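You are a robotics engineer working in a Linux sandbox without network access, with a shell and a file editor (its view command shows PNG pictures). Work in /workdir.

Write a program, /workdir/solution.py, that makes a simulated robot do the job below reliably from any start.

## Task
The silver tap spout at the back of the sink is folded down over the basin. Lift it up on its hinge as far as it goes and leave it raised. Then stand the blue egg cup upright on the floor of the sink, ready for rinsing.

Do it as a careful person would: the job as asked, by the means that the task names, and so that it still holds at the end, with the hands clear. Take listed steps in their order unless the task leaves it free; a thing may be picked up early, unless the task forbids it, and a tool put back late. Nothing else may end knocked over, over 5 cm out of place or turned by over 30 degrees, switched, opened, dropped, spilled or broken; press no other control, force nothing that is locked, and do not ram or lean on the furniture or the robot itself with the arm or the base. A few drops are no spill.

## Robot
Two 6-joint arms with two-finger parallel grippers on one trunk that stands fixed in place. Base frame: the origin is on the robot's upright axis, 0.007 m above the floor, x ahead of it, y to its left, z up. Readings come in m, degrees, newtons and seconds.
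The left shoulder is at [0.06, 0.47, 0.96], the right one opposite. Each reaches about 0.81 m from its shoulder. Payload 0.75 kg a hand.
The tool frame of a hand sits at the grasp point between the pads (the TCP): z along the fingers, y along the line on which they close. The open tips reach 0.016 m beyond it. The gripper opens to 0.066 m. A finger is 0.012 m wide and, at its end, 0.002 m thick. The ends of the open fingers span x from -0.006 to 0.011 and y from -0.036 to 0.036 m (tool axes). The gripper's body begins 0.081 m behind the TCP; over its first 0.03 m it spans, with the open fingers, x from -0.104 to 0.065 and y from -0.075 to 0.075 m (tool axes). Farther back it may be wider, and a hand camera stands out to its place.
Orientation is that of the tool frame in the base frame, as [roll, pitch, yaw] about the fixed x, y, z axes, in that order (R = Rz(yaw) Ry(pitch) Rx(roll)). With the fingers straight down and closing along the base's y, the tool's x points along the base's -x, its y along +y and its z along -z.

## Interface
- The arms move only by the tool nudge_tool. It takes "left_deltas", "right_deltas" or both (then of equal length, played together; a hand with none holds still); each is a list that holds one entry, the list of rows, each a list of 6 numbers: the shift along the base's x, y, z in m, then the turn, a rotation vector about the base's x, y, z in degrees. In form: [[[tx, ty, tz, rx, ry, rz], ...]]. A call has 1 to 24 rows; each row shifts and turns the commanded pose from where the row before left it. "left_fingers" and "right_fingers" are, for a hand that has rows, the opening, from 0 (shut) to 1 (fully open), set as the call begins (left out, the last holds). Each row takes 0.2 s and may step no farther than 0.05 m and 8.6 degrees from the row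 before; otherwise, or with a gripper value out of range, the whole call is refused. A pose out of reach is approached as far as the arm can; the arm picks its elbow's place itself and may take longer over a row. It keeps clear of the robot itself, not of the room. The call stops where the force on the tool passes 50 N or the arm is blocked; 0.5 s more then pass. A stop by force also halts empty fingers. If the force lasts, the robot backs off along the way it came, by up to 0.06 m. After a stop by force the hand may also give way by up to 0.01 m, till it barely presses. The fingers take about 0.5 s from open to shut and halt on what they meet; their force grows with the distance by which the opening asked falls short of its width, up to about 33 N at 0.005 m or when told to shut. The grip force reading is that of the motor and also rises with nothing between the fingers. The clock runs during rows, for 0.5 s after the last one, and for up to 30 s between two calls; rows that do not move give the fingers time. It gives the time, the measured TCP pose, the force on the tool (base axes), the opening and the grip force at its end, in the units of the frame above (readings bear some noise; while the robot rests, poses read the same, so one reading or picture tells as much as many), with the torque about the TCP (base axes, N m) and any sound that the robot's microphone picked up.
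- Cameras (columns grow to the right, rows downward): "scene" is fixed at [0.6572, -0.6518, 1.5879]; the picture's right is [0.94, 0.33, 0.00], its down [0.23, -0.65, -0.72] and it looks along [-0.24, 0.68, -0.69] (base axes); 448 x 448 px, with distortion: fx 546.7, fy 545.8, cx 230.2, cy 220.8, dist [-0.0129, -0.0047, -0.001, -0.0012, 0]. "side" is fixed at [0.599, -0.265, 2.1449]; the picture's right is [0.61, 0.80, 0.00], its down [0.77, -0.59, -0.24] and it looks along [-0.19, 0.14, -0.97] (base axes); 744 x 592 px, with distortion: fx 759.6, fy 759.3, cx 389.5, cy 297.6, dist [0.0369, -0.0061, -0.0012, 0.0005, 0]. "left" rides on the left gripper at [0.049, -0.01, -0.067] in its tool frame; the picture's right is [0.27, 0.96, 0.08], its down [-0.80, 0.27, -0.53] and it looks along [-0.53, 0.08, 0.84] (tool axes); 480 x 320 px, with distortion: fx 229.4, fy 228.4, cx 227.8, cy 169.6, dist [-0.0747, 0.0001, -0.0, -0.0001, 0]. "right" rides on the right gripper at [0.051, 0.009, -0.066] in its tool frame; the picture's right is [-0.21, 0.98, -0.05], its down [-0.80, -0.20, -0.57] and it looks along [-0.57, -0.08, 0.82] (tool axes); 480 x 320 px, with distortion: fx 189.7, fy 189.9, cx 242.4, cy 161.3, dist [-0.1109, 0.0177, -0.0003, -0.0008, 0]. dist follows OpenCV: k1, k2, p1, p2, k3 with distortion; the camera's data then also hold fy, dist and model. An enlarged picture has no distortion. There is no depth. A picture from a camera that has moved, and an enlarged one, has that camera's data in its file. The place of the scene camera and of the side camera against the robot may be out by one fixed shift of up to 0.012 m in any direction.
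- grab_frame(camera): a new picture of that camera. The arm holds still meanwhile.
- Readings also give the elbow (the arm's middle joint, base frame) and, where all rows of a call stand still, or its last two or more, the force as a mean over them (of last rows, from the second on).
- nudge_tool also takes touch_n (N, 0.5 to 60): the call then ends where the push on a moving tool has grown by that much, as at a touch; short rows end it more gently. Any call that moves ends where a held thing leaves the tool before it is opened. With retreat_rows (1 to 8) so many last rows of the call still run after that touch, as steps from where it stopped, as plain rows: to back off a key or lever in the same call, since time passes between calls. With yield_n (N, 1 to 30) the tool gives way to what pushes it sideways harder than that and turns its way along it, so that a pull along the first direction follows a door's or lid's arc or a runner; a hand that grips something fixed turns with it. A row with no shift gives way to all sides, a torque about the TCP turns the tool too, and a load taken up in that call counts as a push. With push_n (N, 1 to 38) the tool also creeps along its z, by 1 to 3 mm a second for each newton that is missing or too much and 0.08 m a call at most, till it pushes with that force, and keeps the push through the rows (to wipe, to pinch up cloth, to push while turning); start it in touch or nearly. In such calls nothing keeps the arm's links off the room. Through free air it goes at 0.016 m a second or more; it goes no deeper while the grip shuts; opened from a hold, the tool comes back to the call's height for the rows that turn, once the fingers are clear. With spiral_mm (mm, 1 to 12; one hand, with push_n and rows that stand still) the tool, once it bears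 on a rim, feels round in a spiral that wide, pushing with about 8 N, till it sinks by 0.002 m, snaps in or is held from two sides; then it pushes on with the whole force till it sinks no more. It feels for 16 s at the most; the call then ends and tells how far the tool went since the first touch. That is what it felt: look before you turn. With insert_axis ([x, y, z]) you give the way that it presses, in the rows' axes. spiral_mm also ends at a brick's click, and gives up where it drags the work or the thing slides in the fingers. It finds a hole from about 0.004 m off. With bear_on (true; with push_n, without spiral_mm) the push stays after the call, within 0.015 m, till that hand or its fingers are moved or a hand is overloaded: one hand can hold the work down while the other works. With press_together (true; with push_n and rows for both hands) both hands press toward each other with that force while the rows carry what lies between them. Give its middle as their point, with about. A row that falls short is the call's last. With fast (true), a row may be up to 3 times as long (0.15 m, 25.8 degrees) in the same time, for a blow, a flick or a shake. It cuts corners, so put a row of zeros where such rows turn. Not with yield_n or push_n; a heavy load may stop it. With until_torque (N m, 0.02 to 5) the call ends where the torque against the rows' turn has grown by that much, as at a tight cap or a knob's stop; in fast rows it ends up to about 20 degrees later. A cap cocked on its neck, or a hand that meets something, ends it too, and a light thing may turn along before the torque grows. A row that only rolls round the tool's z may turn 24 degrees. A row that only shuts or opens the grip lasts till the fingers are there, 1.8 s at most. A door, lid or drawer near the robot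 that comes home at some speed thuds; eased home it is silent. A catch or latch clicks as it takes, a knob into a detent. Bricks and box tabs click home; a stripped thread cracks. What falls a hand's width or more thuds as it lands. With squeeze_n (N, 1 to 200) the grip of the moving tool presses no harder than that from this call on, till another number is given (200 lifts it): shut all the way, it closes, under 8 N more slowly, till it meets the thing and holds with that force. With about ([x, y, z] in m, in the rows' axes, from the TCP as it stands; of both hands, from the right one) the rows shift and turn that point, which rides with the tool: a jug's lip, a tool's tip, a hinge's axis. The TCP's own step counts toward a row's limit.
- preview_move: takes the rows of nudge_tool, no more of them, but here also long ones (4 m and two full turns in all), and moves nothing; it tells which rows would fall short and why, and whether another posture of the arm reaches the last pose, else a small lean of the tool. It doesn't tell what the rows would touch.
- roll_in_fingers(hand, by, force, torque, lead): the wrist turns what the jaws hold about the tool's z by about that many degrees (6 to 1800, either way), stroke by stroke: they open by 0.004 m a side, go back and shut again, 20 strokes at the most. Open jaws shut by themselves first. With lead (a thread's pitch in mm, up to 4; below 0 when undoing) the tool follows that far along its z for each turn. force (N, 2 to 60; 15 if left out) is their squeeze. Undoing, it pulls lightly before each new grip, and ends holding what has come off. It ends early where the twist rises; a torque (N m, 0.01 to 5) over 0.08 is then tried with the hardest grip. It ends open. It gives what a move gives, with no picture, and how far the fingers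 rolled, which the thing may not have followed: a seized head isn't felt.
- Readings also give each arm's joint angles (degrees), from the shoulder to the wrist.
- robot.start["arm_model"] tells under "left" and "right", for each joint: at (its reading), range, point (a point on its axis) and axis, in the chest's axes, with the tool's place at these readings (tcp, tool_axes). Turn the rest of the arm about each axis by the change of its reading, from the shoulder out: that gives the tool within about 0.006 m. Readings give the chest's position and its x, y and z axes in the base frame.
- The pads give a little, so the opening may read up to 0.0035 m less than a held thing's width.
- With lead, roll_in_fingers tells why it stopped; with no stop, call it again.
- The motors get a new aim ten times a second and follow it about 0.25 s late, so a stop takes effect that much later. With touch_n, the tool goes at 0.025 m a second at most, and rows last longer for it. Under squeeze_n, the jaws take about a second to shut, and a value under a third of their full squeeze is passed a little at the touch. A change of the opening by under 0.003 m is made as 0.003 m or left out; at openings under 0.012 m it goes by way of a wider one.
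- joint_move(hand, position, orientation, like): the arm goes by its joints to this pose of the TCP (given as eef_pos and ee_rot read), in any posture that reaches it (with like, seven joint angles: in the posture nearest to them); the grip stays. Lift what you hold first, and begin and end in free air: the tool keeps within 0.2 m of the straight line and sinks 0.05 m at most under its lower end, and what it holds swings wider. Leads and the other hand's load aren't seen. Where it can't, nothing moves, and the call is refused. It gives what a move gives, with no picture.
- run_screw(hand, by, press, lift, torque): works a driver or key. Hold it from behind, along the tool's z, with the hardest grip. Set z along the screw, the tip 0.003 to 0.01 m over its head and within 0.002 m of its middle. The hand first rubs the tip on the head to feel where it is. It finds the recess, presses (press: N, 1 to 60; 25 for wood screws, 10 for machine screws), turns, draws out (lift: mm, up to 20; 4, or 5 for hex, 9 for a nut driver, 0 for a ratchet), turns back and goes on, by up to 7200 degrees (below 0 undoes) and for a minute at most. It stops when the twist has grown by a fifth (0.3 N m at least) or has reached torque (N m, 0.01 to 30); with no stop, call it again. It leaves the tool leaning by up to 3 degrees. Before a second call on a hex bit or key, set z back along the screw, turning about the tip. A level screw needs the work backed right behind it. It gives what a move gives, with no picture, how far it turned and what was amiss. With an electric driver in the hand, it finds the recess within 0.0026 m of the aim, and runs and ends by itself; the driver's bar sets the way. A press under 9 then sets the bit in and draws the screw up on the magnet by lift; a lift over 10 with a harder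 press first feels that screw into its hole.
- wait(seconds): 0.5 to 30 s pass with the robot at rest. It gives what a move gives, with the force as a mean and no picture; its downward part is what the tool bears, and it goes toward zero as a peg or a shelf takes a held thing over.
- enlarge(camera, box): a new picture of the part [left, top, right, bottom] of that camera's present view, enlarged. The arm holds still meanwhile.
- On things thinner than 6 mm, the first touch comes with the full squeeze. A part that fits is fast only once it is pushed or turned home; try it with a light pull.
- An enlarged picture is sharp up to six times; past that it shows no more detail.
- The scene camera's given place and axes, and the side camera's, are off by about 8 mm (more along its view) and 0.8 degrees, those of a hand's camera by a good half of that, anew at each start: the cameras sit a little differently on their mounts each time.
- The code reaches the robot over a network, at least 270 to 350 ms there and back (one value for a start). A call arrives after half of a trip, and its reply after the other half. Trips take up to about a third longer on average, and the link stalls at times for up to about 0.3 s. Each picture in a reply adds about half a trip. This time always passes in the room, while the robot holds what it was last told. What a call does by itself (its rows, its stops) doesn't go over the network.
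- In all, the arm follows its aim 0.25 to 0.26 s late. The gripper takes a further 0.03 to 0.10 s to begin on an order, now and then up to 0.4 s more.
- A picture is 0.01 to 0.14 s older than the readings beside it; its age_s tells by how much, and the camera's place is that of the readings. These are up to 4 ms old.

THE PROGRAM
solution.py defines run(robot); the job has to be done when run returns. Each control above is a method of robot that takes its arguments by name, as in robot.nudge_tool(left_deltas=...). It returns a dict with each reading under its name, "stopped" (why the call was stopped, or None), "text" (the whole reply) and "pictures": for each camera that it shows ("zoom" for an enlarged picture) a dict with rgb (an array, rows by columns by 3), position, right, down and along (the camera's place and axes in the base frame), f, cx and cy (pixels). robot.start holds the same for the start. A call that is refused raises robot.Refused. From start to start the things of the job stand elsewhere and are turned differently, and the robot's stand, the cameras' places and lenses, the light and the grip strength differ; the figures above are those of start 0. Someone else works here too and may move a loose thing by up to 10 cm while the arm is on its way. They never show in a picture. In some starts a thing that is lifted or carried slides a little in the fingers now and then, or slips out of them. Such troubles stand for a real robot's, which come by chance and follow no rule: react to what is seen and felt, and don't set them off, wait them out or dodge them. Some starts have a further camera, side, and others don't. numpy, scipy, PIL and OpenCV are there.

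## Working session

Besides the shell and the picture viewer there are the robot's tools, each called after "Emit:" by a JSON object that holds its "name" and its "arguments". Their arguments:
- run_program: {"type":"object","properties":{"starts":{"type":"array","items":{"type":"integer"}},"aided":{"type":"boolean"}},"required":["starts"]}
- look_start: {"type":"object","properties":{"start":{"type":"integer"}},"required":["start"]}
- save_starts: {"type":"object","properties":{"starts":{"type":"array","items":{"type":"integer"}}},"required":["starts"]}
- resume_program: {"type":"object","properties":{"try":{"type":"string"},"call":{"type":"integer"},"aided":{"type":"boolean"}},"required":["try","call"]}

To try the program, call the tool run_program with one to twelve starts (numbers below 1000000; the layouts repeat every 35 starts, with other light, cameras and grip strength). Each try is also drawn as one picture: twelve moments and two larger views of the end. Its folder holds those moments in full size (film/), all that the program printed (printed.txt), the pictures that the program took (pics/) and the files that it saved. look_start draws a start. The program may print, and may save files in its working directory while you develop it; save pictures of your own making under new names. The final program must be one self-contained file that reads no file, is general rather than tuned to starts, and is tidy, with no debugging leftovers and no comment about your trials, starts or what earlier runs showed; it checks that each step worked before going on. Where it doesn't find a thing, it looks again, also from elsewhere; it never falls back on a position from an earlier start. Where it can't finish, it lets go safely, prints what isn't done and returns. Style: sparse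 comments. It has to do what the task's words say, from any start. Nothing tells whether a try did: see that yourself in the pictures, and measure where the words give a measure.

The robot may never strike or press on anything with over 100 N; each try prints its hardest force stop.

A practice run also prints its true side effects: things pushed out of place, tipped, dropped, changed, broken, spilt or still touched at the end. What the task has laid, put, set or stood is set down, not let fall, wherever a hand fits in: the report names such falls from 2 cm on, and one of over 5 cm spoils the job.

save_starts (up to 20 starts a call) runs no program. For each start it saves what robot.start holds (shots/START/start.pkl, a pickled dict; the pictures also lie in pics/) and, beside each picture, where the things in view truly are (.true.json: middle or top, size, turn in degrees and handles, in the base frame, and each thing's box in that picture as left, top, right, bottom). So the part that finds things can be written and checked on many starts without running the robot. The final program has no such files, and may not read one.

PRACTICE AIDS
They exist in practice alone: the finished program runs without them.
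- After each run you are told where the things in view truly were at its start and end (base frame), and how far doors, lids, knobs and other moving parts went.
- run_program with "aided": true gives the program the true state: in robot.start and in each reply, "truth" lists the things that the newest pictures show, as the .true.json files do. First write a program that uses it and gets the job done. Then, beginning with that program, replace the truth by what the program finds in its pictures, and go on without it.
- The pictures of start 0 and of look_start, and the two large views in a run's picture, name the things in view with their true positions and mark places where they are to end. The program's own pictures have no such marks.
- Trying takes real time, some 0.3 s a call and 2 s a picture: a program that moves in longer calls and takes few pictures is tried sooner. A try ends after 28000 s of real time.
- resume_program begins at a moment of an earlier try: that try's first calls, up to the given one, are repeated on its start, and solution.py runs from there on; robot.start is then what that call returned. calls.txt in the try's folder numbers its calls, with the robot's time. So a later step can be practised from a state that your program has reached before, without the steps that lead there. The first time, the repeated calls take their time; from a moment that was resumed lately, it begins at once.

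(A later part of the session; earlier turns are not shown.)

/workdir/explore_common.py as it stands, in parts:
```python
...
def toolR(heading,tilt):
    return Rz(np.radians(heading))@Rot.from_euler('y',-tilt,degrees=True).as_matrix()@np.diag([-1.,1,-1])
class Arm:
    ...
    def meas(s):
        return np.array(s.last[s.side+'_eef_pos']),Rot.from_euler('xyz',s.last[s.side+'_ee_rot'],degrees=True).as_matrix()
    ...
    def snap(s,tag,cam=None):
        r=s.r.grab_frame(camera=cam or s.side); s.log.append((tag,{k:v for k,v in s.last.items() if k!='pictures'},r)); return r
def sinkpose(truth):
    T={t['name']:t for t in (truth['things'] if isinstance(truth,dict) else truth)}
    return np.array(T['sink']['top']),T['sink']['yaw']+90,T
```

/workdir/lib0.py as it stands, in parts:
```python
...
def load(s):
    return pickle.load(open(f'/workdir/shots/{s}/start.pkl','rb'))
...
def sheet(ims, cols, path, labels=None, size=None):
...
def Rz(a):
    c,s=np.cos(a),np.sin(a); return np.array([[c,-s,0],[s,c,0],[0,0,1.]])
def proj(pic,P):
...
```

View /workdir/v/a.png

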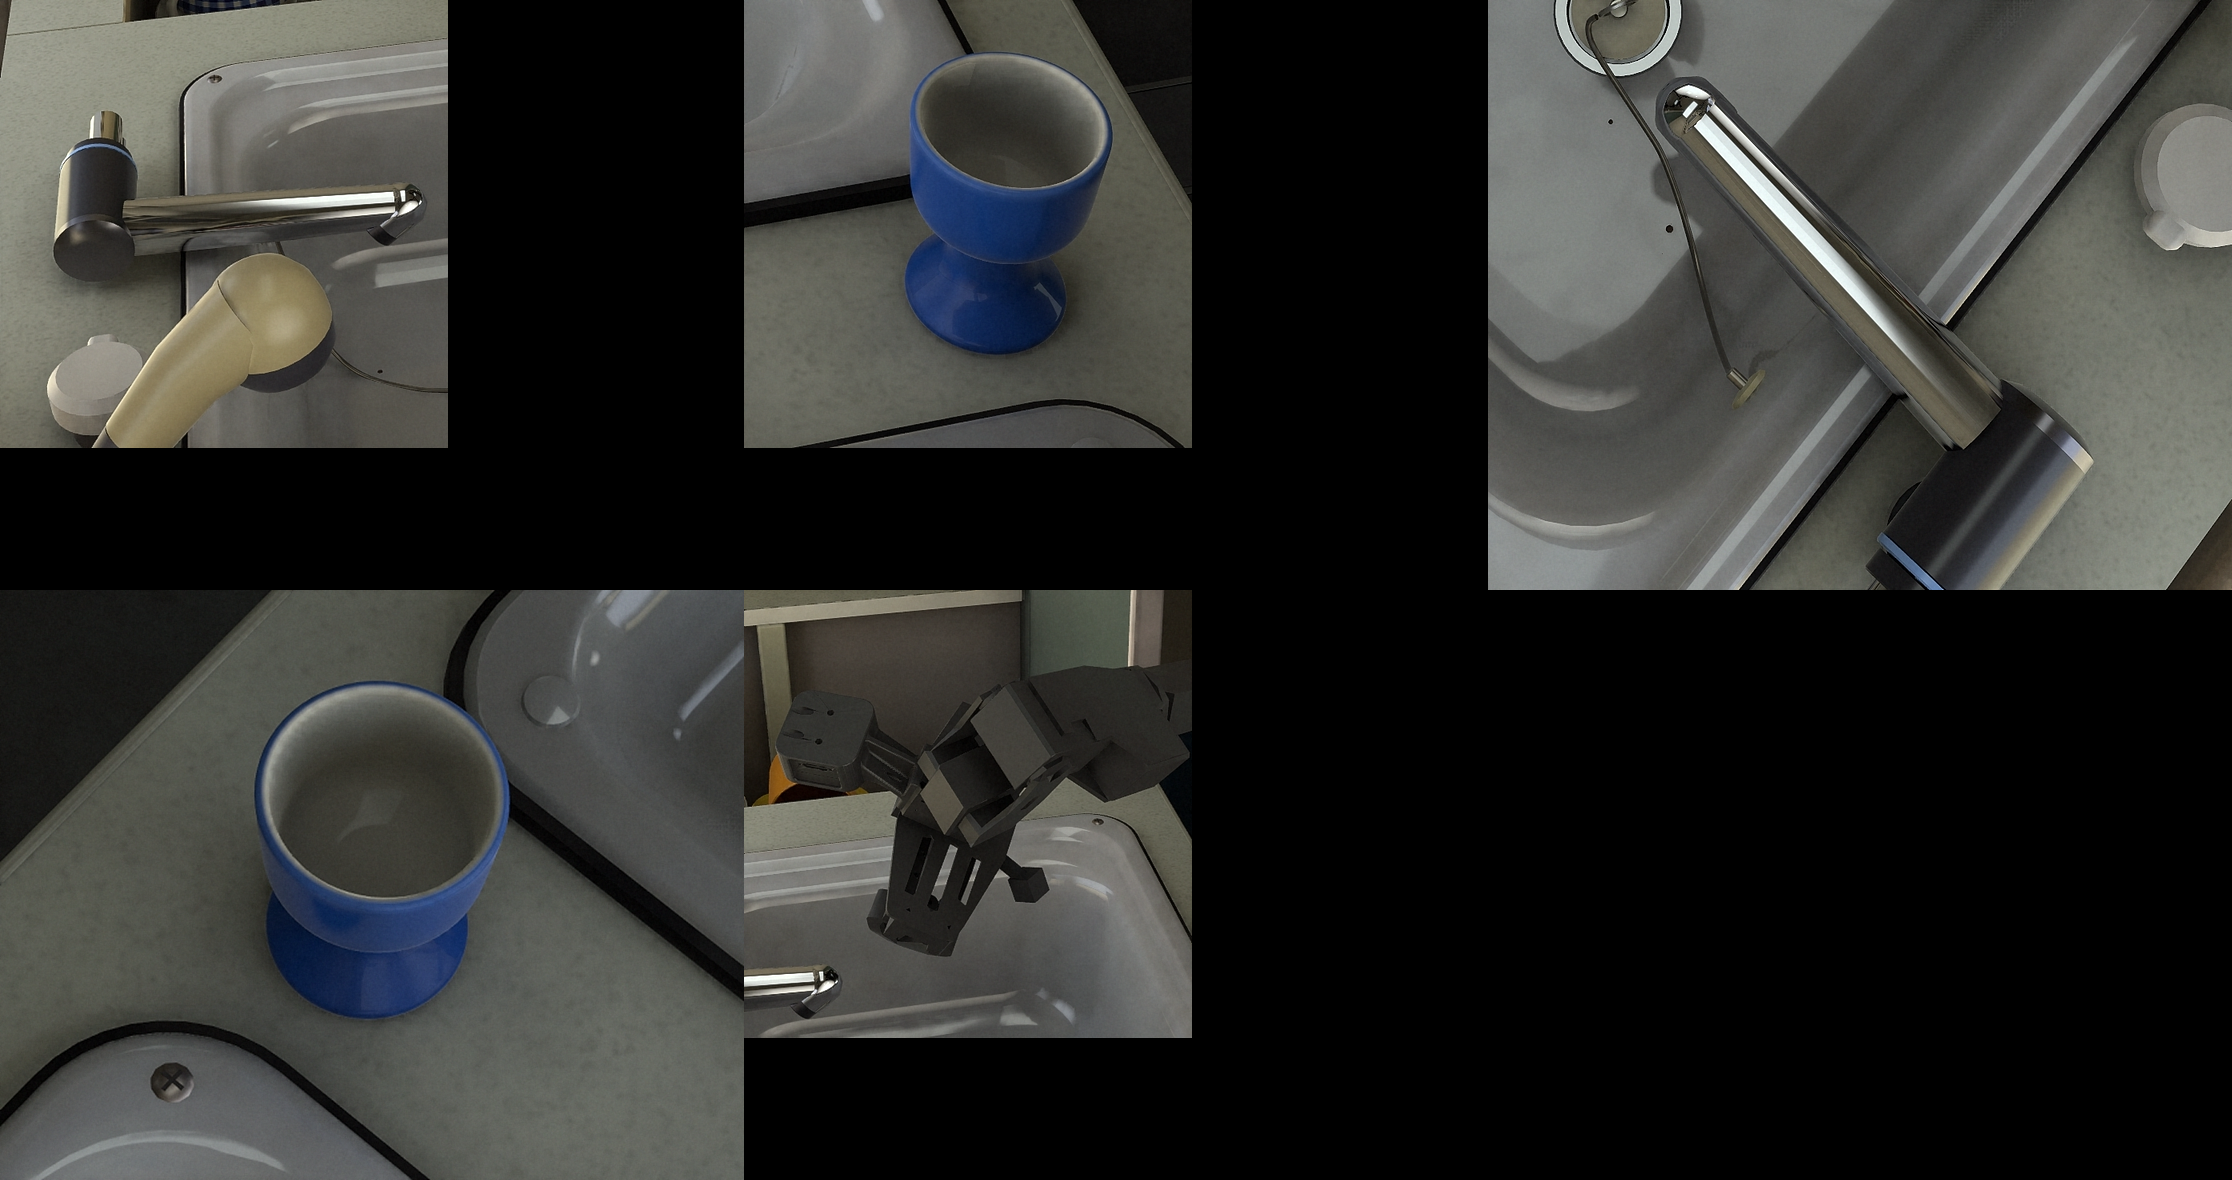

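View /workdir/v/b.png

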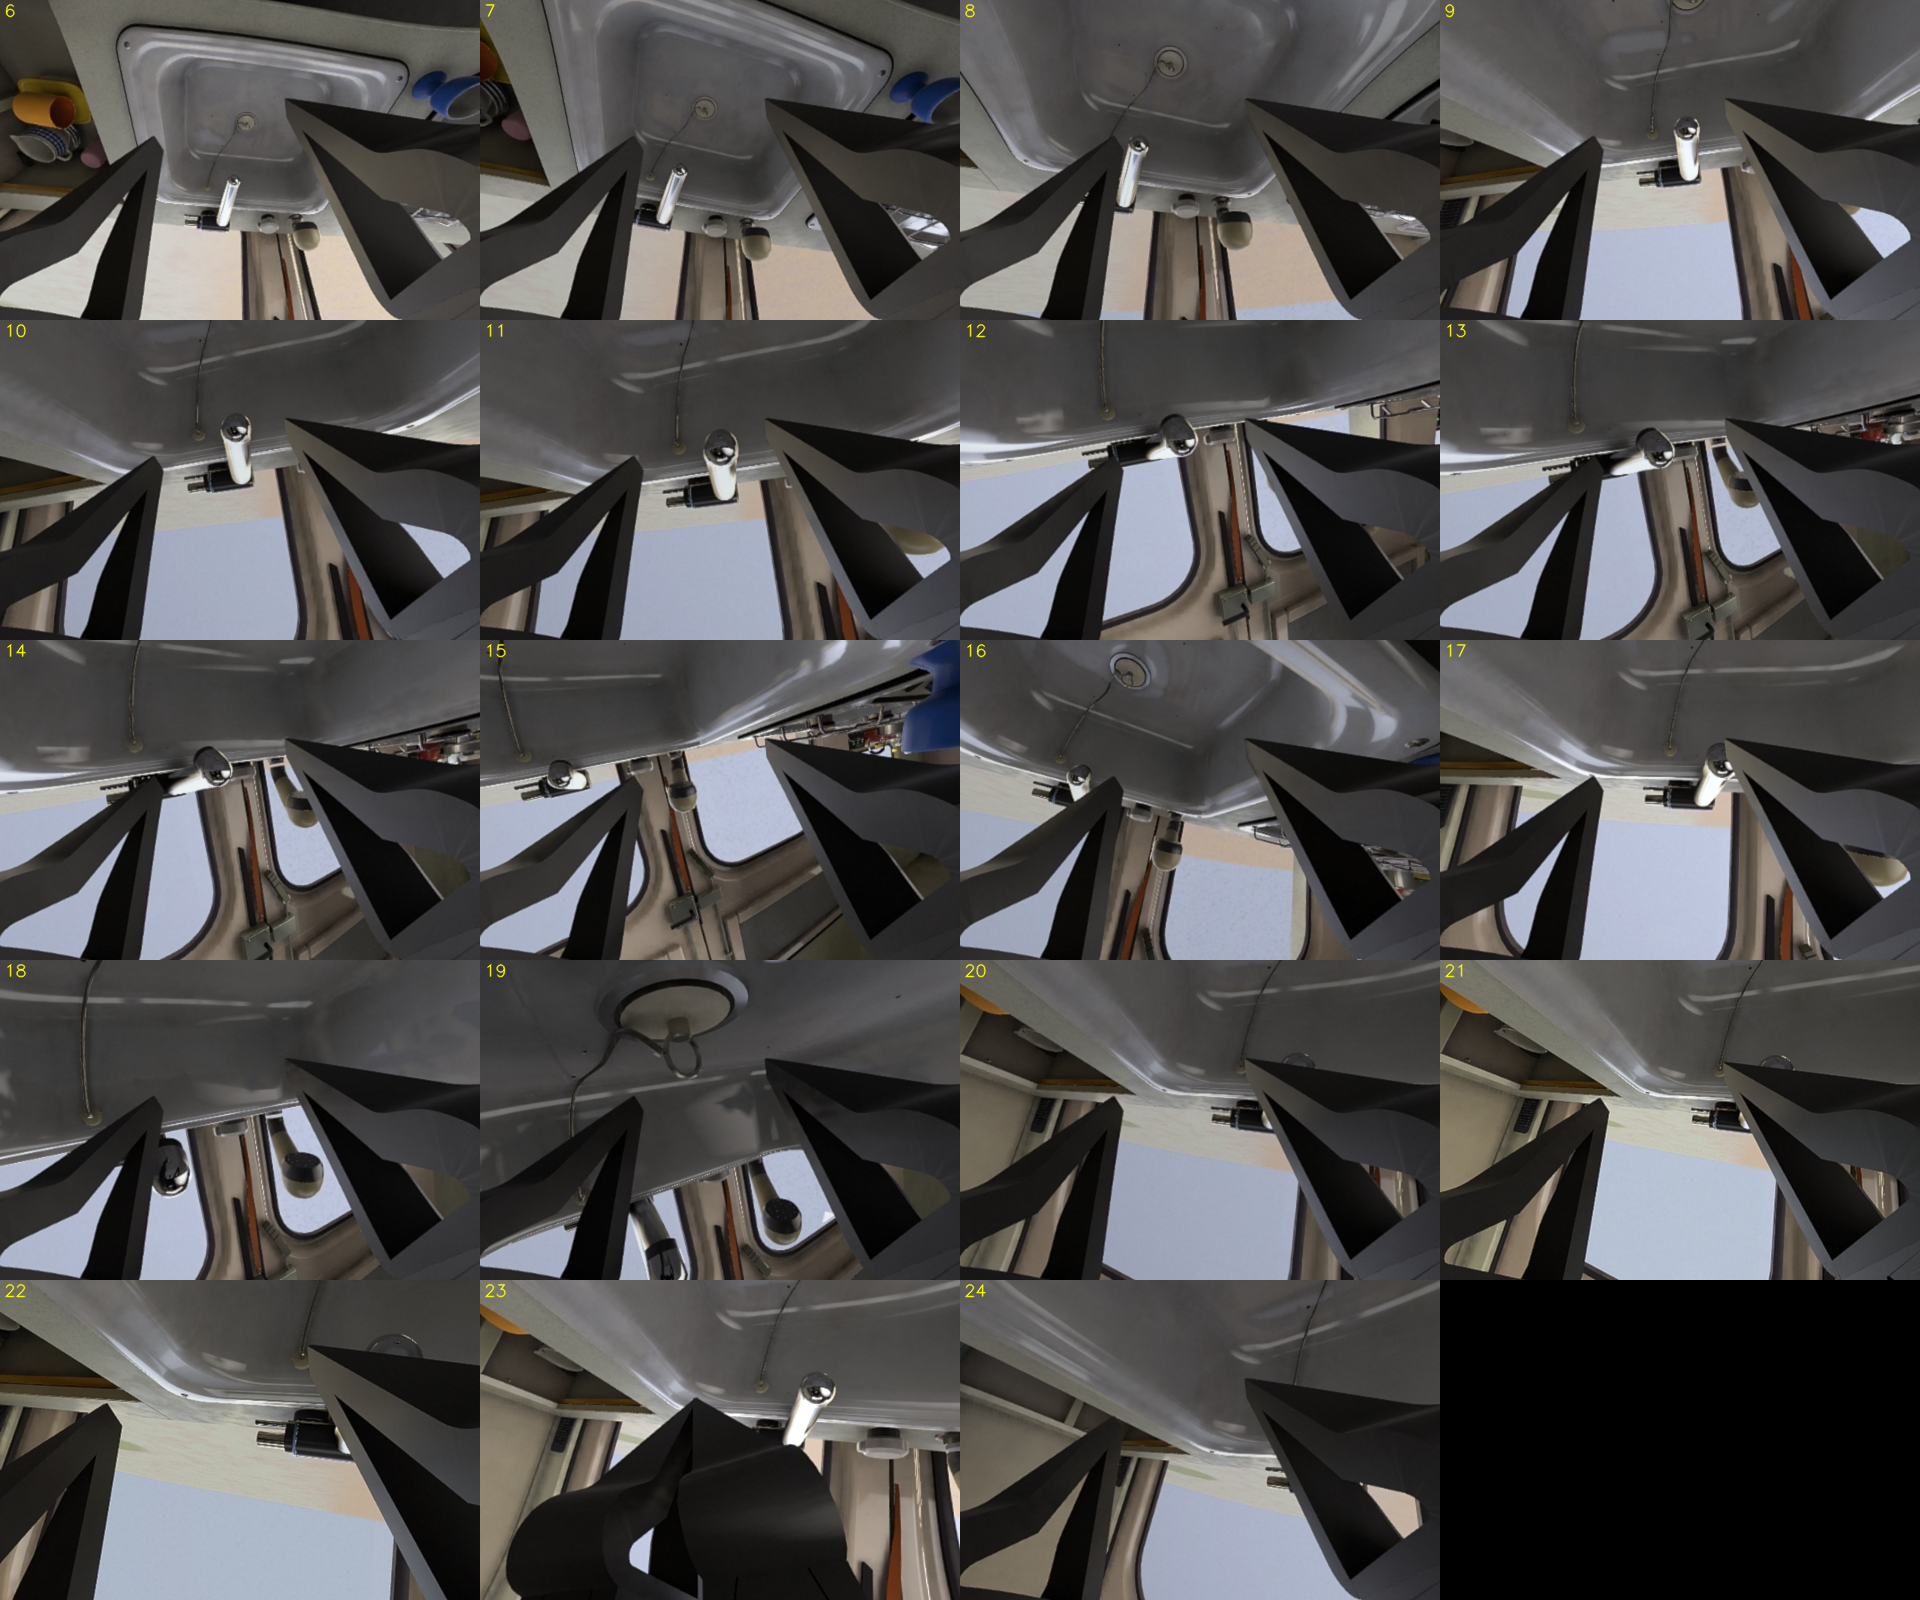

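```bash
cd /workdir; cat > bundle.py <<'E'
from lib0 import *
from scipy.spatial.transform import Rotation as Rot
from scipy.optimize import least_squares
np.set_printoptions(precision=4,suppress=True,linewidth=200)
poses=np.load('poses.npy')
def rrect(x0,x1,y0,y1,r,z,nx=26,ny=30,nc=5):
    P=[];T=[]
    cs=[(x1-r,y1-r),(x0+r,y1-r),(x0+r,y0+r),(x1-r,y0+r)]
    for k in range(4):
        c=np.array(cs[k]);c2=np.array(cs[(k+1)%4])
        for a in (k+(np.arange(nc)+.5)/nc)*np.pi/2:
            P.append([*(c+r*np.array([np.cos(a),np.sin(a)])),z]);T.append([-np.sin(a),np.cos(a),0])
        a=(k+1)*np.pi/2;n=nx if k%2==0 else ny
        for t in (np.arange(n)+.5)/n:
            P.append([*(c+(c2-c)*t+r*np.array([np.cos(a),np.sin(a)])),z]);T.append([-np.sin(a),np.cos(a),0])
    return np.array(P),np.array(T)
def circ(x,y,z,r,n=20):
    a=np.arange(n)*2*np.pi/n
    return np.c_[x+r*np.cos(a),y+r*np.sin(a),0*a+z],np.c_[-np.sin(a),np.cos(a),0*a]
def model(g):
    parts=[rrect(*g[:6]),rrect(*g[6:12]),circ(*g[12:16])]
    return np.vstack([p[0] for p in parts]),np.vstack([p[1] for p in parts]),np.concatenate([np.full(len(p[0]),w) for p,w in zip(parts,(.004,.003,.001))])
def tosink(pic,pose):
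    q=dict(pic);R=Rz(-pose[3])
    q['position']=R@(pic['position']-pose[:3])
    for k in('right','down','along'): q[k]=R@pic[k]
    return q
def moved(pic,x):
    q=dict(pic);R=Rot.from_rotvec(x[3:]).as_matrix()
    q['position']=pic['position']+x[:3]
    for k in('right','down','along'): q[k]=R@pic[k]
    return q
def measure(pic,L,P,T,W,rng):
    u=proj(pic,P);t=proj(pic,P+1e-3*T)-u;t/=np.linalg.norm(t,axis=1)[:,None];n=np.c_[-t[:,1],t[:,0]]
    w=W*pic['f']/np.linalg.norm(P-pic['position'],axis=1)
    s=np.arange(-rng,rng+.01,.25);d=(w/2+1.3)[:,None]
    def prof(off):
        o=0
        for a in(-1.5,0,1.5):
            q=(u[:,None]+n[:,None]*(s[None]+off)[...,None]+a*t[:,None]).astype(np.float32)
            o=o+cv2.remap(L,q[...,0],q[...,1],cv2.INTER_CUBIC,borderMode=cv2.BORDER_REPLICATE)/3
        return o
    c=prof(0*d);a=prof(-d);b=prof(d)
    r=np.minimum(a,b)-c
    r2=np.where(r>0.03,(a+b)/2-c+r*.3,0)
    i=r2.argmax(1);H,Wd=L.shape
    ok=(r[np.arange(len(i)),i]>0.08)&(i>0)&(i<len(s)-1)&(u[:,0]>4)&(u[:,1]>4)&(u[:,0]<Wd-5)&(u[:,1]<H-5)
    return u+n*s[i][:,None],n,ok
def logim(pic): return np.log(cv2.GaussianBlur(pic['rgb'].astype(np.float32).mean(2),(0,0),0.6)+8)
if __name__=='__main__':
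    g=np.array([-.18,.18,-.21,.21,.04,.118,-.18,.18,.29,.75,.035,.118,.011,-.005,0.002,.0195])
    C=[]
    for s in range(40):
        d=load(s)
        for cam in('scene','side'):
            p=tosink(d['pictures'][cam],poses[s]);C.append(dict(s=s,cam=cam,pic=p,L=logim(p),x=np.zeros(6)))
    sig=np.array([.008]*3+[np.radians(.6)]*3)
    for it,rng in enumerate((14,12,8,6,4,3,2,2,2)):
        P,T,W=model(g);Hs=np.eye(16)*1e2;bs=np.zeros(16);st=[]
        for c in C:
            m,n,ok=measure(moved(c['pic'],c['x']),c['L'],P,T,W,rng)
            f=lambda x,P=P:((proj(moved(c['pic'],x),P[ok])-m[ok])*n[ok]).sum(1)
            for k in range(6):
                r=f(c['x']);w=1/(1+(r/(0.15*rng))**2)/0.7**2
                J=np.array([(f(c['x']+e*1e-5)-r)/1e-5 for e in np.eye(6)]).T
                A=J.T@(J*w[:,None])+np.diag(1/sig**2);b=J.T@(w*r)+c['x']/sig**2
                c['x']=c['x']-np.linalg.solve(A,b)
            r=f(c['x']);b=J.T@(w*r)+c['x']/sig**2
            G=np.array([(f(c['x'],model(g+e*1e-5)[0])-r)/1e-5 for e in np.eye(16)]).T if it else np.zeros((len(r),16))
            B=G.T@(J*w[:,None]);Ai=np.linalg.inv(A)
            Hs+=G.T@(G*w[:,None])-B@Ai@B.T;bs+=G.T@(w*r)-B@Ai@b;c['up']=(Ai,B)
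            st.append((ok.mean(),np.median(abs(r))))
        Hs[5,5]+=1e9;bs[5]+=1e9*(g[5]-.118)
        dg=-np.linalg.solve(Hs,bs);g=g+dg
        for c in C: c['x']=c['x']-c['up'][0]@c['up'][1].T@dg
        st=np.array(st);print(rng,g,st.mean(0),st[:,1].max(),st[:,0].min())
    X=np.array([c['x'] for c in C]);print(X.mean(0),X[:,:3].std(0),np.degrees(X[:,3:].std(0)))
    print('common',((X[::2,:3]+X[1::2,:3])/2).std(0),'diff',((X[::2,:3]-X[1::2,:3])/2).std(0))
    print([(c['s'],c['cam'],s.round(2)) for c,s in zip(C,st) if s[1]>.3 or s[0]<.4])
    pickle.dump((g,[(c['s'],c['cam'],c['x']) for c in C]),open('bundle.pkl','wb'))
E
time python3 bundle.py
```

```text
14 [-0.18    0.18   -0.21    0.21    0.04    0.118  -0.18    0.18    0.29    0.75    0.035   0.118   0.011  -0.005   0.002   0.0195] [0.7021 0.5842] 1.704599677597678 0.29225352112676056
12 [-0.1767  0.1796 -0.2141  0.2026  0.0371  0.118  -0.1783  0.1813  0.2795  0.7553  0.0339  0.1182  0.0126 -0.0078  0.      0.02  ] [0.7311 0.5155] 1.1550298598196742 0.43309859154929575
8 [-0.1777  0.1787 -0.2133  0.2037  0.0367  0.118  -0.1794  0.1805  0.2805  0.759   0.0329  0.1183  0.0115 -0.0061 -0.0012  0.0203] [0.7259 0.1579] 0.5275929579096104 0.4647887323943662
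6 [-0.1777  0.1789 -0.2132  0.204   0.0366  0.118  -0.1793  0.1807  0.2808  0.7597  0.0328  0.1183  0.0117 -0.0059 -0.0017  0.0203] [0.7204 0.1093] 0.4003362520194913 0.4612676056338028
4 [-0.1777  0.179  -0.2131  0.2042  0.0366  0.118  -0.1794  0.1807  0.281   0.7599  0.0327  0.1183  0.0116 -0.0057 -0.0018  0.0203] [0.7111 0.0895] 0.257037577760337 0.44014084507042256
3 [-0.1778  0.1789 -0.2129  0.2044  0.0366  0.118  -0.1795  0.1806  0.2812  0.7601  0.0327  0.1183  0.0115 -0.0055 -0.0019  0.0203] [0.7077 0.0809] 0.24958128211530306 0.426056338028169
2 [-0.1778  0.1789 -0.2128  0.2045  0.0365  0.118  -0.1795  0.1806  0.2813  0.7601  0.0327  0.1183  0.0115 -0.0053 -0.002   0.0202] [0.7033 0.0669] 0.25811742080741085 0.39436619718309857
2 [-0.1778  0.1788 -0.2128  0.2045  0.0365  0.118  -0.1795  0.1806  0.2813  0.7601  0.0326  0.1183  0.0115 -0.0053 -0.0021  0.0202] [0.7029 0.0637] 0.24609715644981175 0.38380281690140844
2 [-0.178   0.1786 -0.2127  0.2045  0.0365  0.118  -0.1797  0.1804  0.2814  0.7601  0.0326  0.1183  0.0113 -0.0052 -0.0021  0.0202] [0.7029 0.0685] 0.25476904515967874 0.3626760563380282
[ 0.     -0.     -0.0023  0.0009  0.001  -0.0004] [0.0041 0.0068 0.006 ] [0.3928 0.3827 0.3399]
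common [0.003  0.0049 0.0041] diff [0.0029 0.0046 0.0043]
[(24, 'scene', array([0.36, 0.19]))]
real	0m22.050s
user	0m21.855s
sys	0m0.308s
```

```bash
cd /workdir
cat >> lib0.py <<'E'
from scipy.spatial.transform import Rotation as Rot
def intool(pic,d,side):
    R=Rot.from_euler('xyz',d[side+'_ee_rot'],degrees=True).as_matrix().T
    q=dict(pic);q['position']=R@(pic['position']-np.array(d[side+'_eef_pos']))
    for k in('right','down','along'): q[k]=R@pic[k]
    return q
np.set_printoptions(precision=4,suppress=True,linewidth=200)
E
python3 -c "
from lib0 import *
for side in ('right','left'):
    A=[]
    for s in range(40):
        d=load(s);q=intool(d['pictures'][side],d,side);A.append([*q['position'],*q['along'],*q['right'],q['f'],q['dist'][0],q['dist'][1]])
    A=np.array(A);print(side);print(A.mean(0));print(A.min(0));print(A.max(0))
ims=[]
for s,side in ((14,'right'),(2,'left'),(9,'right'),(12,'right')):
    d=load(s);q=intool(d['pictures'][side],d,side)
    im=cv2.resize((255*(q['rgb']/255.)**0.6).astype(np.uint8),None,fx=2,fy=2,interpolation=cv2.INTER_CUBIC)
    for p in [(x,y,.016) for x in(-.006,.011) for y in(-.036,-.033,.033,.036)]+[(0,0,0)]:
        u=(proj(q,p)+.5)*2-.5;cv2.circle(im,tuple(int(round(v)) for v in u),2,(255,0,0),-1)
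    ims.append(im)
sheet(ims,2,'v/a.png')
"
```

```text
right
[  0.0508   0.0141  -0.0693  -0.5719  -0.1542   0.8029  -0.2683   0.9609  -0.0056 193.17    -0.0767   0.0174]
[  0.0446   0.0075  -0.072   -0.6406  -0.2161   0.7485  -0.3587   0.9332  -0.0806 160.9     -0.1109  -0.0065]
[  0.0577   0.0208  -0.0659  -0.4951  -0.0734   0.8508  -0.1519   0.9883   0.0819 226.9     -0.0417   0.04  ]
left
[  0.0516  -0.0141  -0.0682  -0.5748   0.1436   0.8032   0.2489   0.9661   0.0059 193.9325  -0.0702   0.0172]
[  0.0441  -0.0212  -0.0708  -0.6431   0.0747   0.7469   0.1714   0.9322  -0.0793 165.6     -0.1117  -0.0051]
[  0.0585  -0.0089  -0.0648  -0.5011   0.2213   0.8471   0.3616   0.9851   0.103  240.3     -0.0332   0.0429]
```

View /workdir/v/a.png

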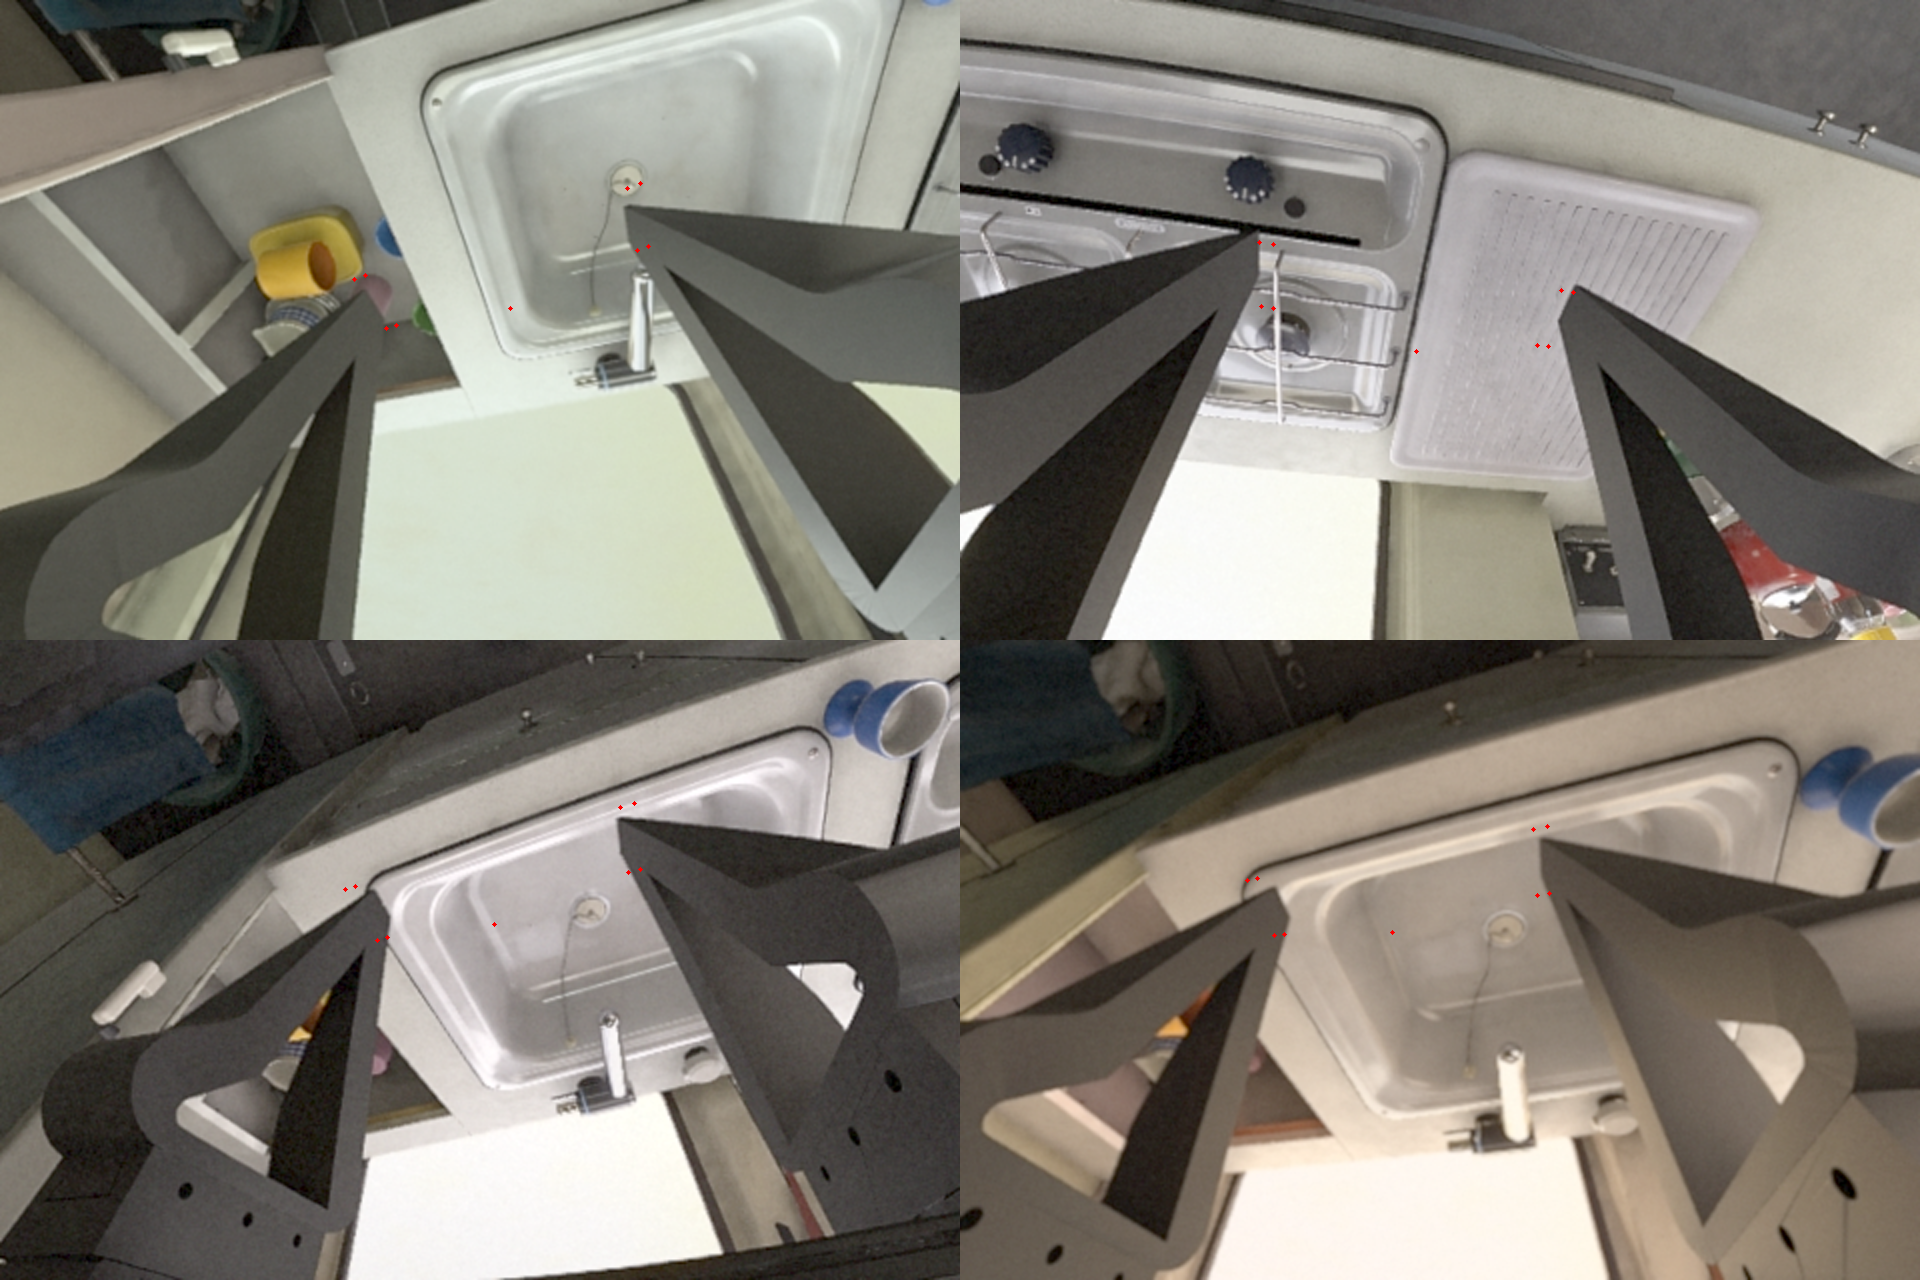

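```bash
cd /workdir; cat > fingers.py <<'E'
from lib0 import *
from bundle import moved, logim
def seg(a,b,n):
    a=np.array(a);b=np.array(b);t=((np.arange(n)+.5)/n)[:,None]
    return a+(b-a)*t,np.tile((b-a)/np.linalg.norm(b-a),(n,1))
def model(g):
    xa,xc,zt,xb,yb,xe,ye,yd=g
    A=[xa,.033,zt];Cc=[xc,.033,zt]
    parts=[seg([xb,yb,-.035],A,14),seg(np.array(A)*.85+np.array(Cc)*.15,np.array(A)*.15+np.array(Cc)*.85,7),seg([xc,yd,zt],[xe,ye,-.015],14)]
    P=np.vstack([p[0] for p in parts]);T=np.vstack([p[1] for p in parts])
    m=np.array([1,-1,1])
    return np.vstack([P,P*m]),np.vstack([T,-T*m])
def measure(pic,L,P,T,rng):
    u=proj(pic,P);t=proj(pic,P+1e-4*T)-u;t/=np.linalg.norm(t,axis=1)[:,None];n=np.c_[t[:,1],-t[:,0]]
    s=np.arange(-rng,rng+.01,.25)
    def prof(off):
        o=0
        for a in(-1.5,0,1.5):
            q=(u[:,None]+n[:,None]*(s[None]+off)[...,None]+a*t[:,None]).astype(np.float32)
            o=o+cv2.remap(L,q[...,0],q[...,1],cv2.INTER_CUBIC,borderMode=cv2.BORDER_REPLICATE)/3
        return o
    r=prof(1)-prof(-1);i=r.argmax(1);H,Wd=L.shape
    ok=(r[np.arange(len(i)),i]>0.5)&(i>0)&(i<len(s)-1)&(u[:,0]>4)&(u[:,1]>4)&(u[:,0]<Wd-5)&(u[:,1]<H-5)
    return u+n*s[i][:,None],n,ok
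def sq(pic): return np.sqrt(cv2.GaussianBlur(pic['rgb'].astype(np.float32).mean(2),(0,0),0.6)+8)
if __name__=='__main__':
    g=np.array([-.002,.009,.016,-.02,.033,.02,.048,.035]);g0=g.copy();N=len(g)
    C=[]
    for s in range(40):
        d=load(s)
        for cam in('right','left'):
            p=intool(d['pictures'][cam],d,cam);C.append(dict(s=s,cam=cam,pic=p,L=sq(p),x=np.zeros(6)))
    sig=np.array([.003]*3+[np.radians(.3)]*3)
    for it,rng in enumerate((16,14,12,10,8,6,4,3,2,2,2,2,2,2)):
        P,T=model(g);Hs=np.eye(N)*1e4;bs=1e4*(g-g0);st=[]
        for c in C:
            m,n,ok=measure(moved(c['pic'],c['x']),c['L'],P,T,rng)
            f=lambda x,P=P:((proj(moved(c['pic'],x),P[ok])-m[ok])*n[ok]).sum(1)
            for k in range(6):
                r=f(c['x']);w=1/(1+(r/(0.15*rng))**2)/0.7**2
                J=np.array([(f(c['x']+e*1e-6)-r)/1e-6 for e in np.eye(6)]).T
                A=J.T@(J*w[:,None])+np.diag(1/sig**2);b=J.T@(w*r)+c['x']/sig**2
                c['x']=c['x']-np.linalg.solve(A,b)
            r=f(c['x']);b=J.T@(w*r)+c['x']/sig**2
            G=np.array([(f(c['x'],model(g+e*1e-6)[0])-r)/1e-6 for e in np.eye(N)]).T
            B=G.T@(J*w[:,None]);Ai=np.linalg.inv(A)
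            Hs+=G.T@(G*w[:,None])-B@Ai@B.T;bs+=G.T@(w*r)-B@Ai@b;c['up']=(Ai,B)
            st.append((ok.mean(),np.median(abs(r))))
        dg=-np.linalg.solve(Hs,bs);g=g+dg
        for c in C: c['x']=c['x']-c['up'][0]@c['up'][1].T@dg
        st=np.array(st);print(rng,g,st.mean(0),st[:,1].max(),st[:,0].min())
    X=np.array([c['x'] for c in C]);good=st[:,0]>.7;print(good.sum());X=X[good];print(X.mean(0),X[:,:3].std(0),abs(X[:,:3]).max(0),np.degrees(X[:,3:].std(0)))
    pickle.dump((g,[(c['s'],c['cam'],c['x']) for c in C]),open('fingers.pkl','wb'))
    ims=[]
    for c in C[:6]:
        im=(255*(c['pic']['rgb']/255.)**0.6).astype(np.uint8)
        for u in proj(moved(c['pic'],c['x']),model(g)[0]): cv2.circle(im,tuple(int(round(v)) for v in u),1,(255,0,0),-1)
        ims.append(im)
    sheet(ims,3,'v/a.png')
E
time python3 fingers.py
```

```text
16 [-0.0008  0.0076  0.021  -0.0204  0.034   0.0196  0.0496  0.0401] [0.8905 2.7032] 5.608816102332209 0.4857142857142857
14 [-0.0008  0.0075  0.0173 -0.0153  0.0337  0.0173  0.0428  0.0367] [0.9309 1.5766] 4.272823999145434 0.6
12 [-0.0011  0.0079  0.0152 -0.0167  0.036   0.0155  0.0456  0.0357] [0.9293 0.7421] 3.777645810205455 0.5857142857142857
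10 [-0.0014  0.008   0.0159 -0.019   0.0375  0.0148  0.0478  0.0353] [0.9234 0.3554] 2.0367756467773743 0.5285714285714286
8 [-0.0014  0.0082  0.0159 -0.0193  0.0378  0.0147  0.0481  0.0351] [0.9146 0.2011] 1.9925590753675684 0.4857142857142857
6 [-0.0014  0.0083  0.0158 -0.0192  0.0378  0.0146  0.048   0.0348] [0.9107 0.1348] 1.482290471545463 0.5142857142857142
4 [-0.0014  0.0084  0.0157 -0.0191  0.0377  0.0146  0.048   0.0347] [0.9007 0.1011] 0.5361698727529893 0.45714285714285713
3 [-0.0014  0.0083  0.0157 -0.0192  0.0377  0.0145  0.0481  0.0348] [0.8948 0.0866] 0.4111012153073575 0.42857142857142855
2 [-0.0014  0.0083  0.0156 -0.0192  0.0377  0.0145  0.0481  0.0348] [0.8848 0.0846] 0.37647378953128957 0.37142857142857144
2 [-0.0014  0.0083  0.0156 -0.0191  0.0377  0.0145  0.0481  0.0348] [0.8837 0.0823] 0.3020475446349336 0.34285714285714286
2 [-0.0014  0.0083  0.0156 -0.0191  0.0377  0.0144  0.0482  0.0348] [0.8836 0.079 ] 0.28054786165190704 0.35714285714285715
2 [-0.0014  0.0083  0.0156 -0.0191  0.0377  0.0144  0.0482  0.0348] [0.8834 0.0772] 0.5033408194336385 0.34285714285714286
2 [-0.0014  0.0083  0.0156 -0.0191  0.0377  0.0144  0.0481  0.0348] [0.8834 0.0697] 0.3748307339065584 0.35714285714285715
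2 [-0.0013  0.0083  0.0154 -0.019   0.0377  0.0145  0.0481  0.0348] [0.8823 0.0763] 0.25466088870885784 0.34285714285714286
73
[-0.     -0.0004 -0.     -0.0005 -0.0001  0.0003] [0.0035 0.0023 0.0047] [0.0092 0.006  0.012 ] [0.16   0.1132 0.1872]
real	0m4.763s
user	0m4.661s
sys	0m0.183s
```

View /workdir/v/a.png

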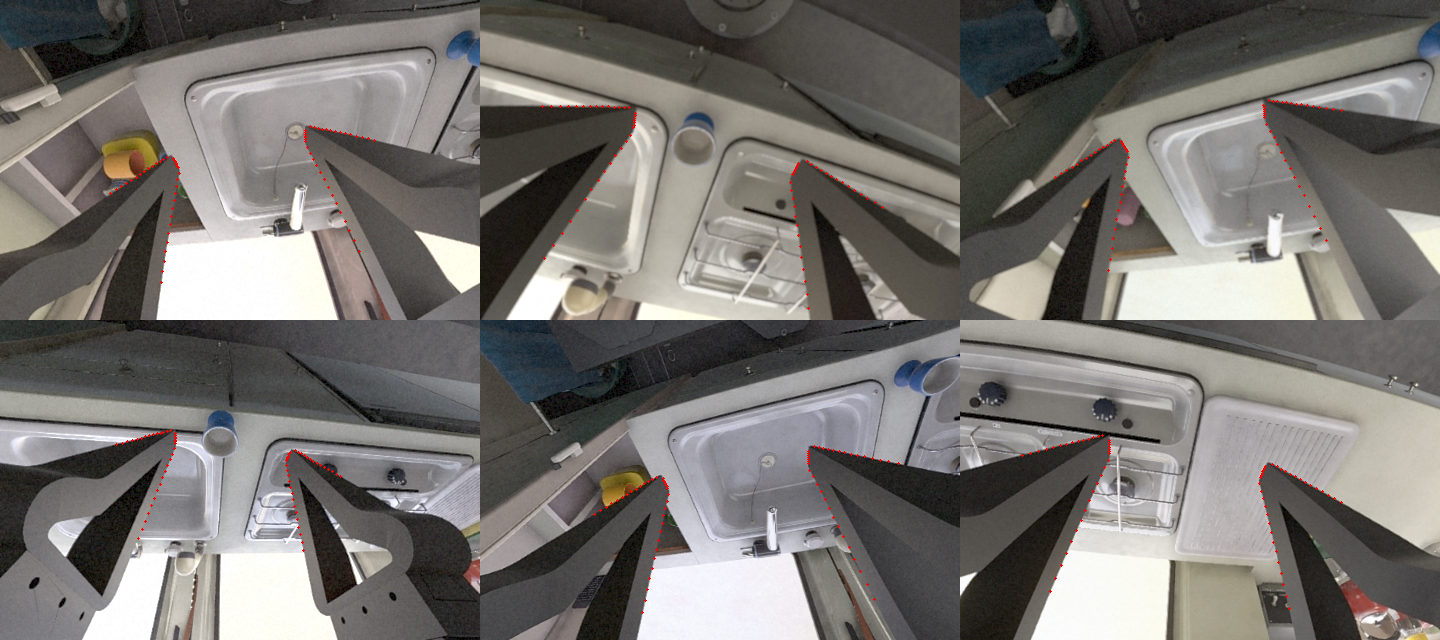

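```bash
cd /workdir
cat >> explore_common.py <<'E'
SH={'left':np.array([.06,.47,.96]),'right':np.array([.06,-.47,.96])}
UP=np.hypot(.05955,.3);BEND=np.arctan2(.05955,.3);FORE=.3;HAND=.1998
M0=np.array([[0,0,1.],[0,1,0],[-1,0,0]])
def Ry(a):
    c,s=np.cos(a),np.sin(a); return np.array([[c,0,s],[0,1,0],[-s,0,c]])
def Rx(a):
    c,s=np.cos(a),np.sin(a); return np.array([[1,0,0],[0,c,-s],[0,s,c]])
def fk(side,q):
    A=Rz(q[0]);el=SH[side]+A@Ry(q[1]+BEND)@[0,0,UP];F=A@Ry(q[1]+q[2]-np.pi/2);w=el+F@[FORE,0,0]
    R=F@Rx(q[3])@Ry(q[4])@Rx(q[5])@M0
    return w+HAND*R[:,2],R
def ik(side,p,R):
    w=p-HAND*R[:,2]-SH[side];d=np.linalg.norm(w)
    if d>UP+FORE-1e-4: return None
    q0=np.arctan2(w[1],w[0]);a=np.arccos((UP**2+d*d-FORE**2)/(2*UP*d));b=np.arccos((UP**2+FORE**2-d*d)/(2*UP*FORE))
    q1=np.arctan2(np.hypot(*w[:2]),w[2])-a-BEND;q2=np.pi-b+BEND
    W=(Rz(q0)@Ry(q1+q2-np.pi/2)).T@R@M0.T
    return np.array([q0,q1,q2,np.arctan2(W[1,0],-W[2,0]),np.arccos(np.clip(W[0,0],-1,1)),np.arctan2(W[0,1],W[0,2])])
def goq(a,q,hold=0,speed=1.,**kw):
    q0=ik(a.side,a.p,a.R);p1,R1=fk(a.side,q)
    n=int(max(1,np.ceil(np.linalg.norm(p1-a.p)/.025/speed),np.ceil(abs(q-q0).max()/np.radians(5)/speed)))
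    rows=[];p,R=a.p,a.R
    for t in np.arange(1,n+1)/n:
        p2,R2=fk(a.side,q0+(q-q0)*t);rows.append([*map(float,p2-p),*map(float,Rot.from_matrix(R2@R.T).as_rotvec(degrees=True))]);p,R=p2,R2
    rows+=[[0.]*6]*hold
    for i in range(0,len(rows),24): a.last=a.r.nudge_tool(**{a.side+'_deltas':[rows[i:i+24]]},**kw)
    a.p,a.R=p,R
    qm=ik(a.side,*a.meas())
    ex={k:v for k,v in a.last.items() if not k.startswith(('left_','right_','chest','truth','text','pict','clock','right joints','left joints')) and v is not None}
    print(a.side[0],'q',np.degrees(q).round(1),'dq',np.degrees(q-q0).round(1),'lag',np.degrees(q-qm).round(2),a.last[a.side+'_ft_force'],ex or '')
    a.log.append(('move',q,qm))
E
cat explore_common.py > solution.py; cat >> solution.py <<'E'
def run(robot):
    o,yaw,T=sinkpose(robot.start['truth'])
    W=lambda p:o+Rz(np.radians(yaw))@np.array(p)
    a=Arm(robot,'right');l=Arm(robot,'left')
    print(np.degrees(ik('right',a.p,a.R)),robot.start['right_joint angles'],np.degrees(ik('left',l.p,l.R)),robot.start['left_joint angles'])
    a.log.append(('start',robot.start,None))
    for cam in ('scene','side'):
        if cam not in robot.start['pictures']: continue
        pic=robot.start['pictures'][cam]
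        for nm,c,h in (('tap',W([.15,-.04,.14]),.12),('cup',np.array(T['egg cup']['centre']),.06),('sink',W([0,0.03,.11]),.3)):
            u=proj(pic,c);r=h*pic['f']/np.linalg.norm(c-pic['position'])
            H,Wd=pic['rgb'].shape[:2]
            box=[int(max(0,u[0]-r)),int(max(0,u[1]-r)),int(min(Wd,u[0]+r)),int(min(H,u[1]+r))]
            z=robot.enlarge(camera=cam,box=box); a.log.append((cam+'_'+nm,None,z))
    goq(l,ik('left',np.array([0.33,0.42,1.12]),toolR(0,0)))
    rng=np.random.default_rng(1);n=0
    while n<26:
        p=rng.uniform([-.22,-.06,.22],[-.04,.12,.36]);h=rng.uniform(-10,70);t=rng.uniform(-20,30)
        q=ik('right',W(p),toolR(h+yaw,t))
        if q is None or q[2]<np.radians(35) or not np.radians(25)<q[4]<np.radians(120): continue
        goq(a,q,hold=2);a.snap('pose');n+=1
    q=ik('right',W([-.1,0,.28]),toolR(30,25));goq(a,q)
    for d in [.4]*8+[-.4]*14+[.4]*8:
        q=q+np.radians(d);goq(a,q)
    for k in range(3): goq(a,q)
    pickle.dump(a.log,open('log.pkl','wb'))
E
```

```text
(no output)
```

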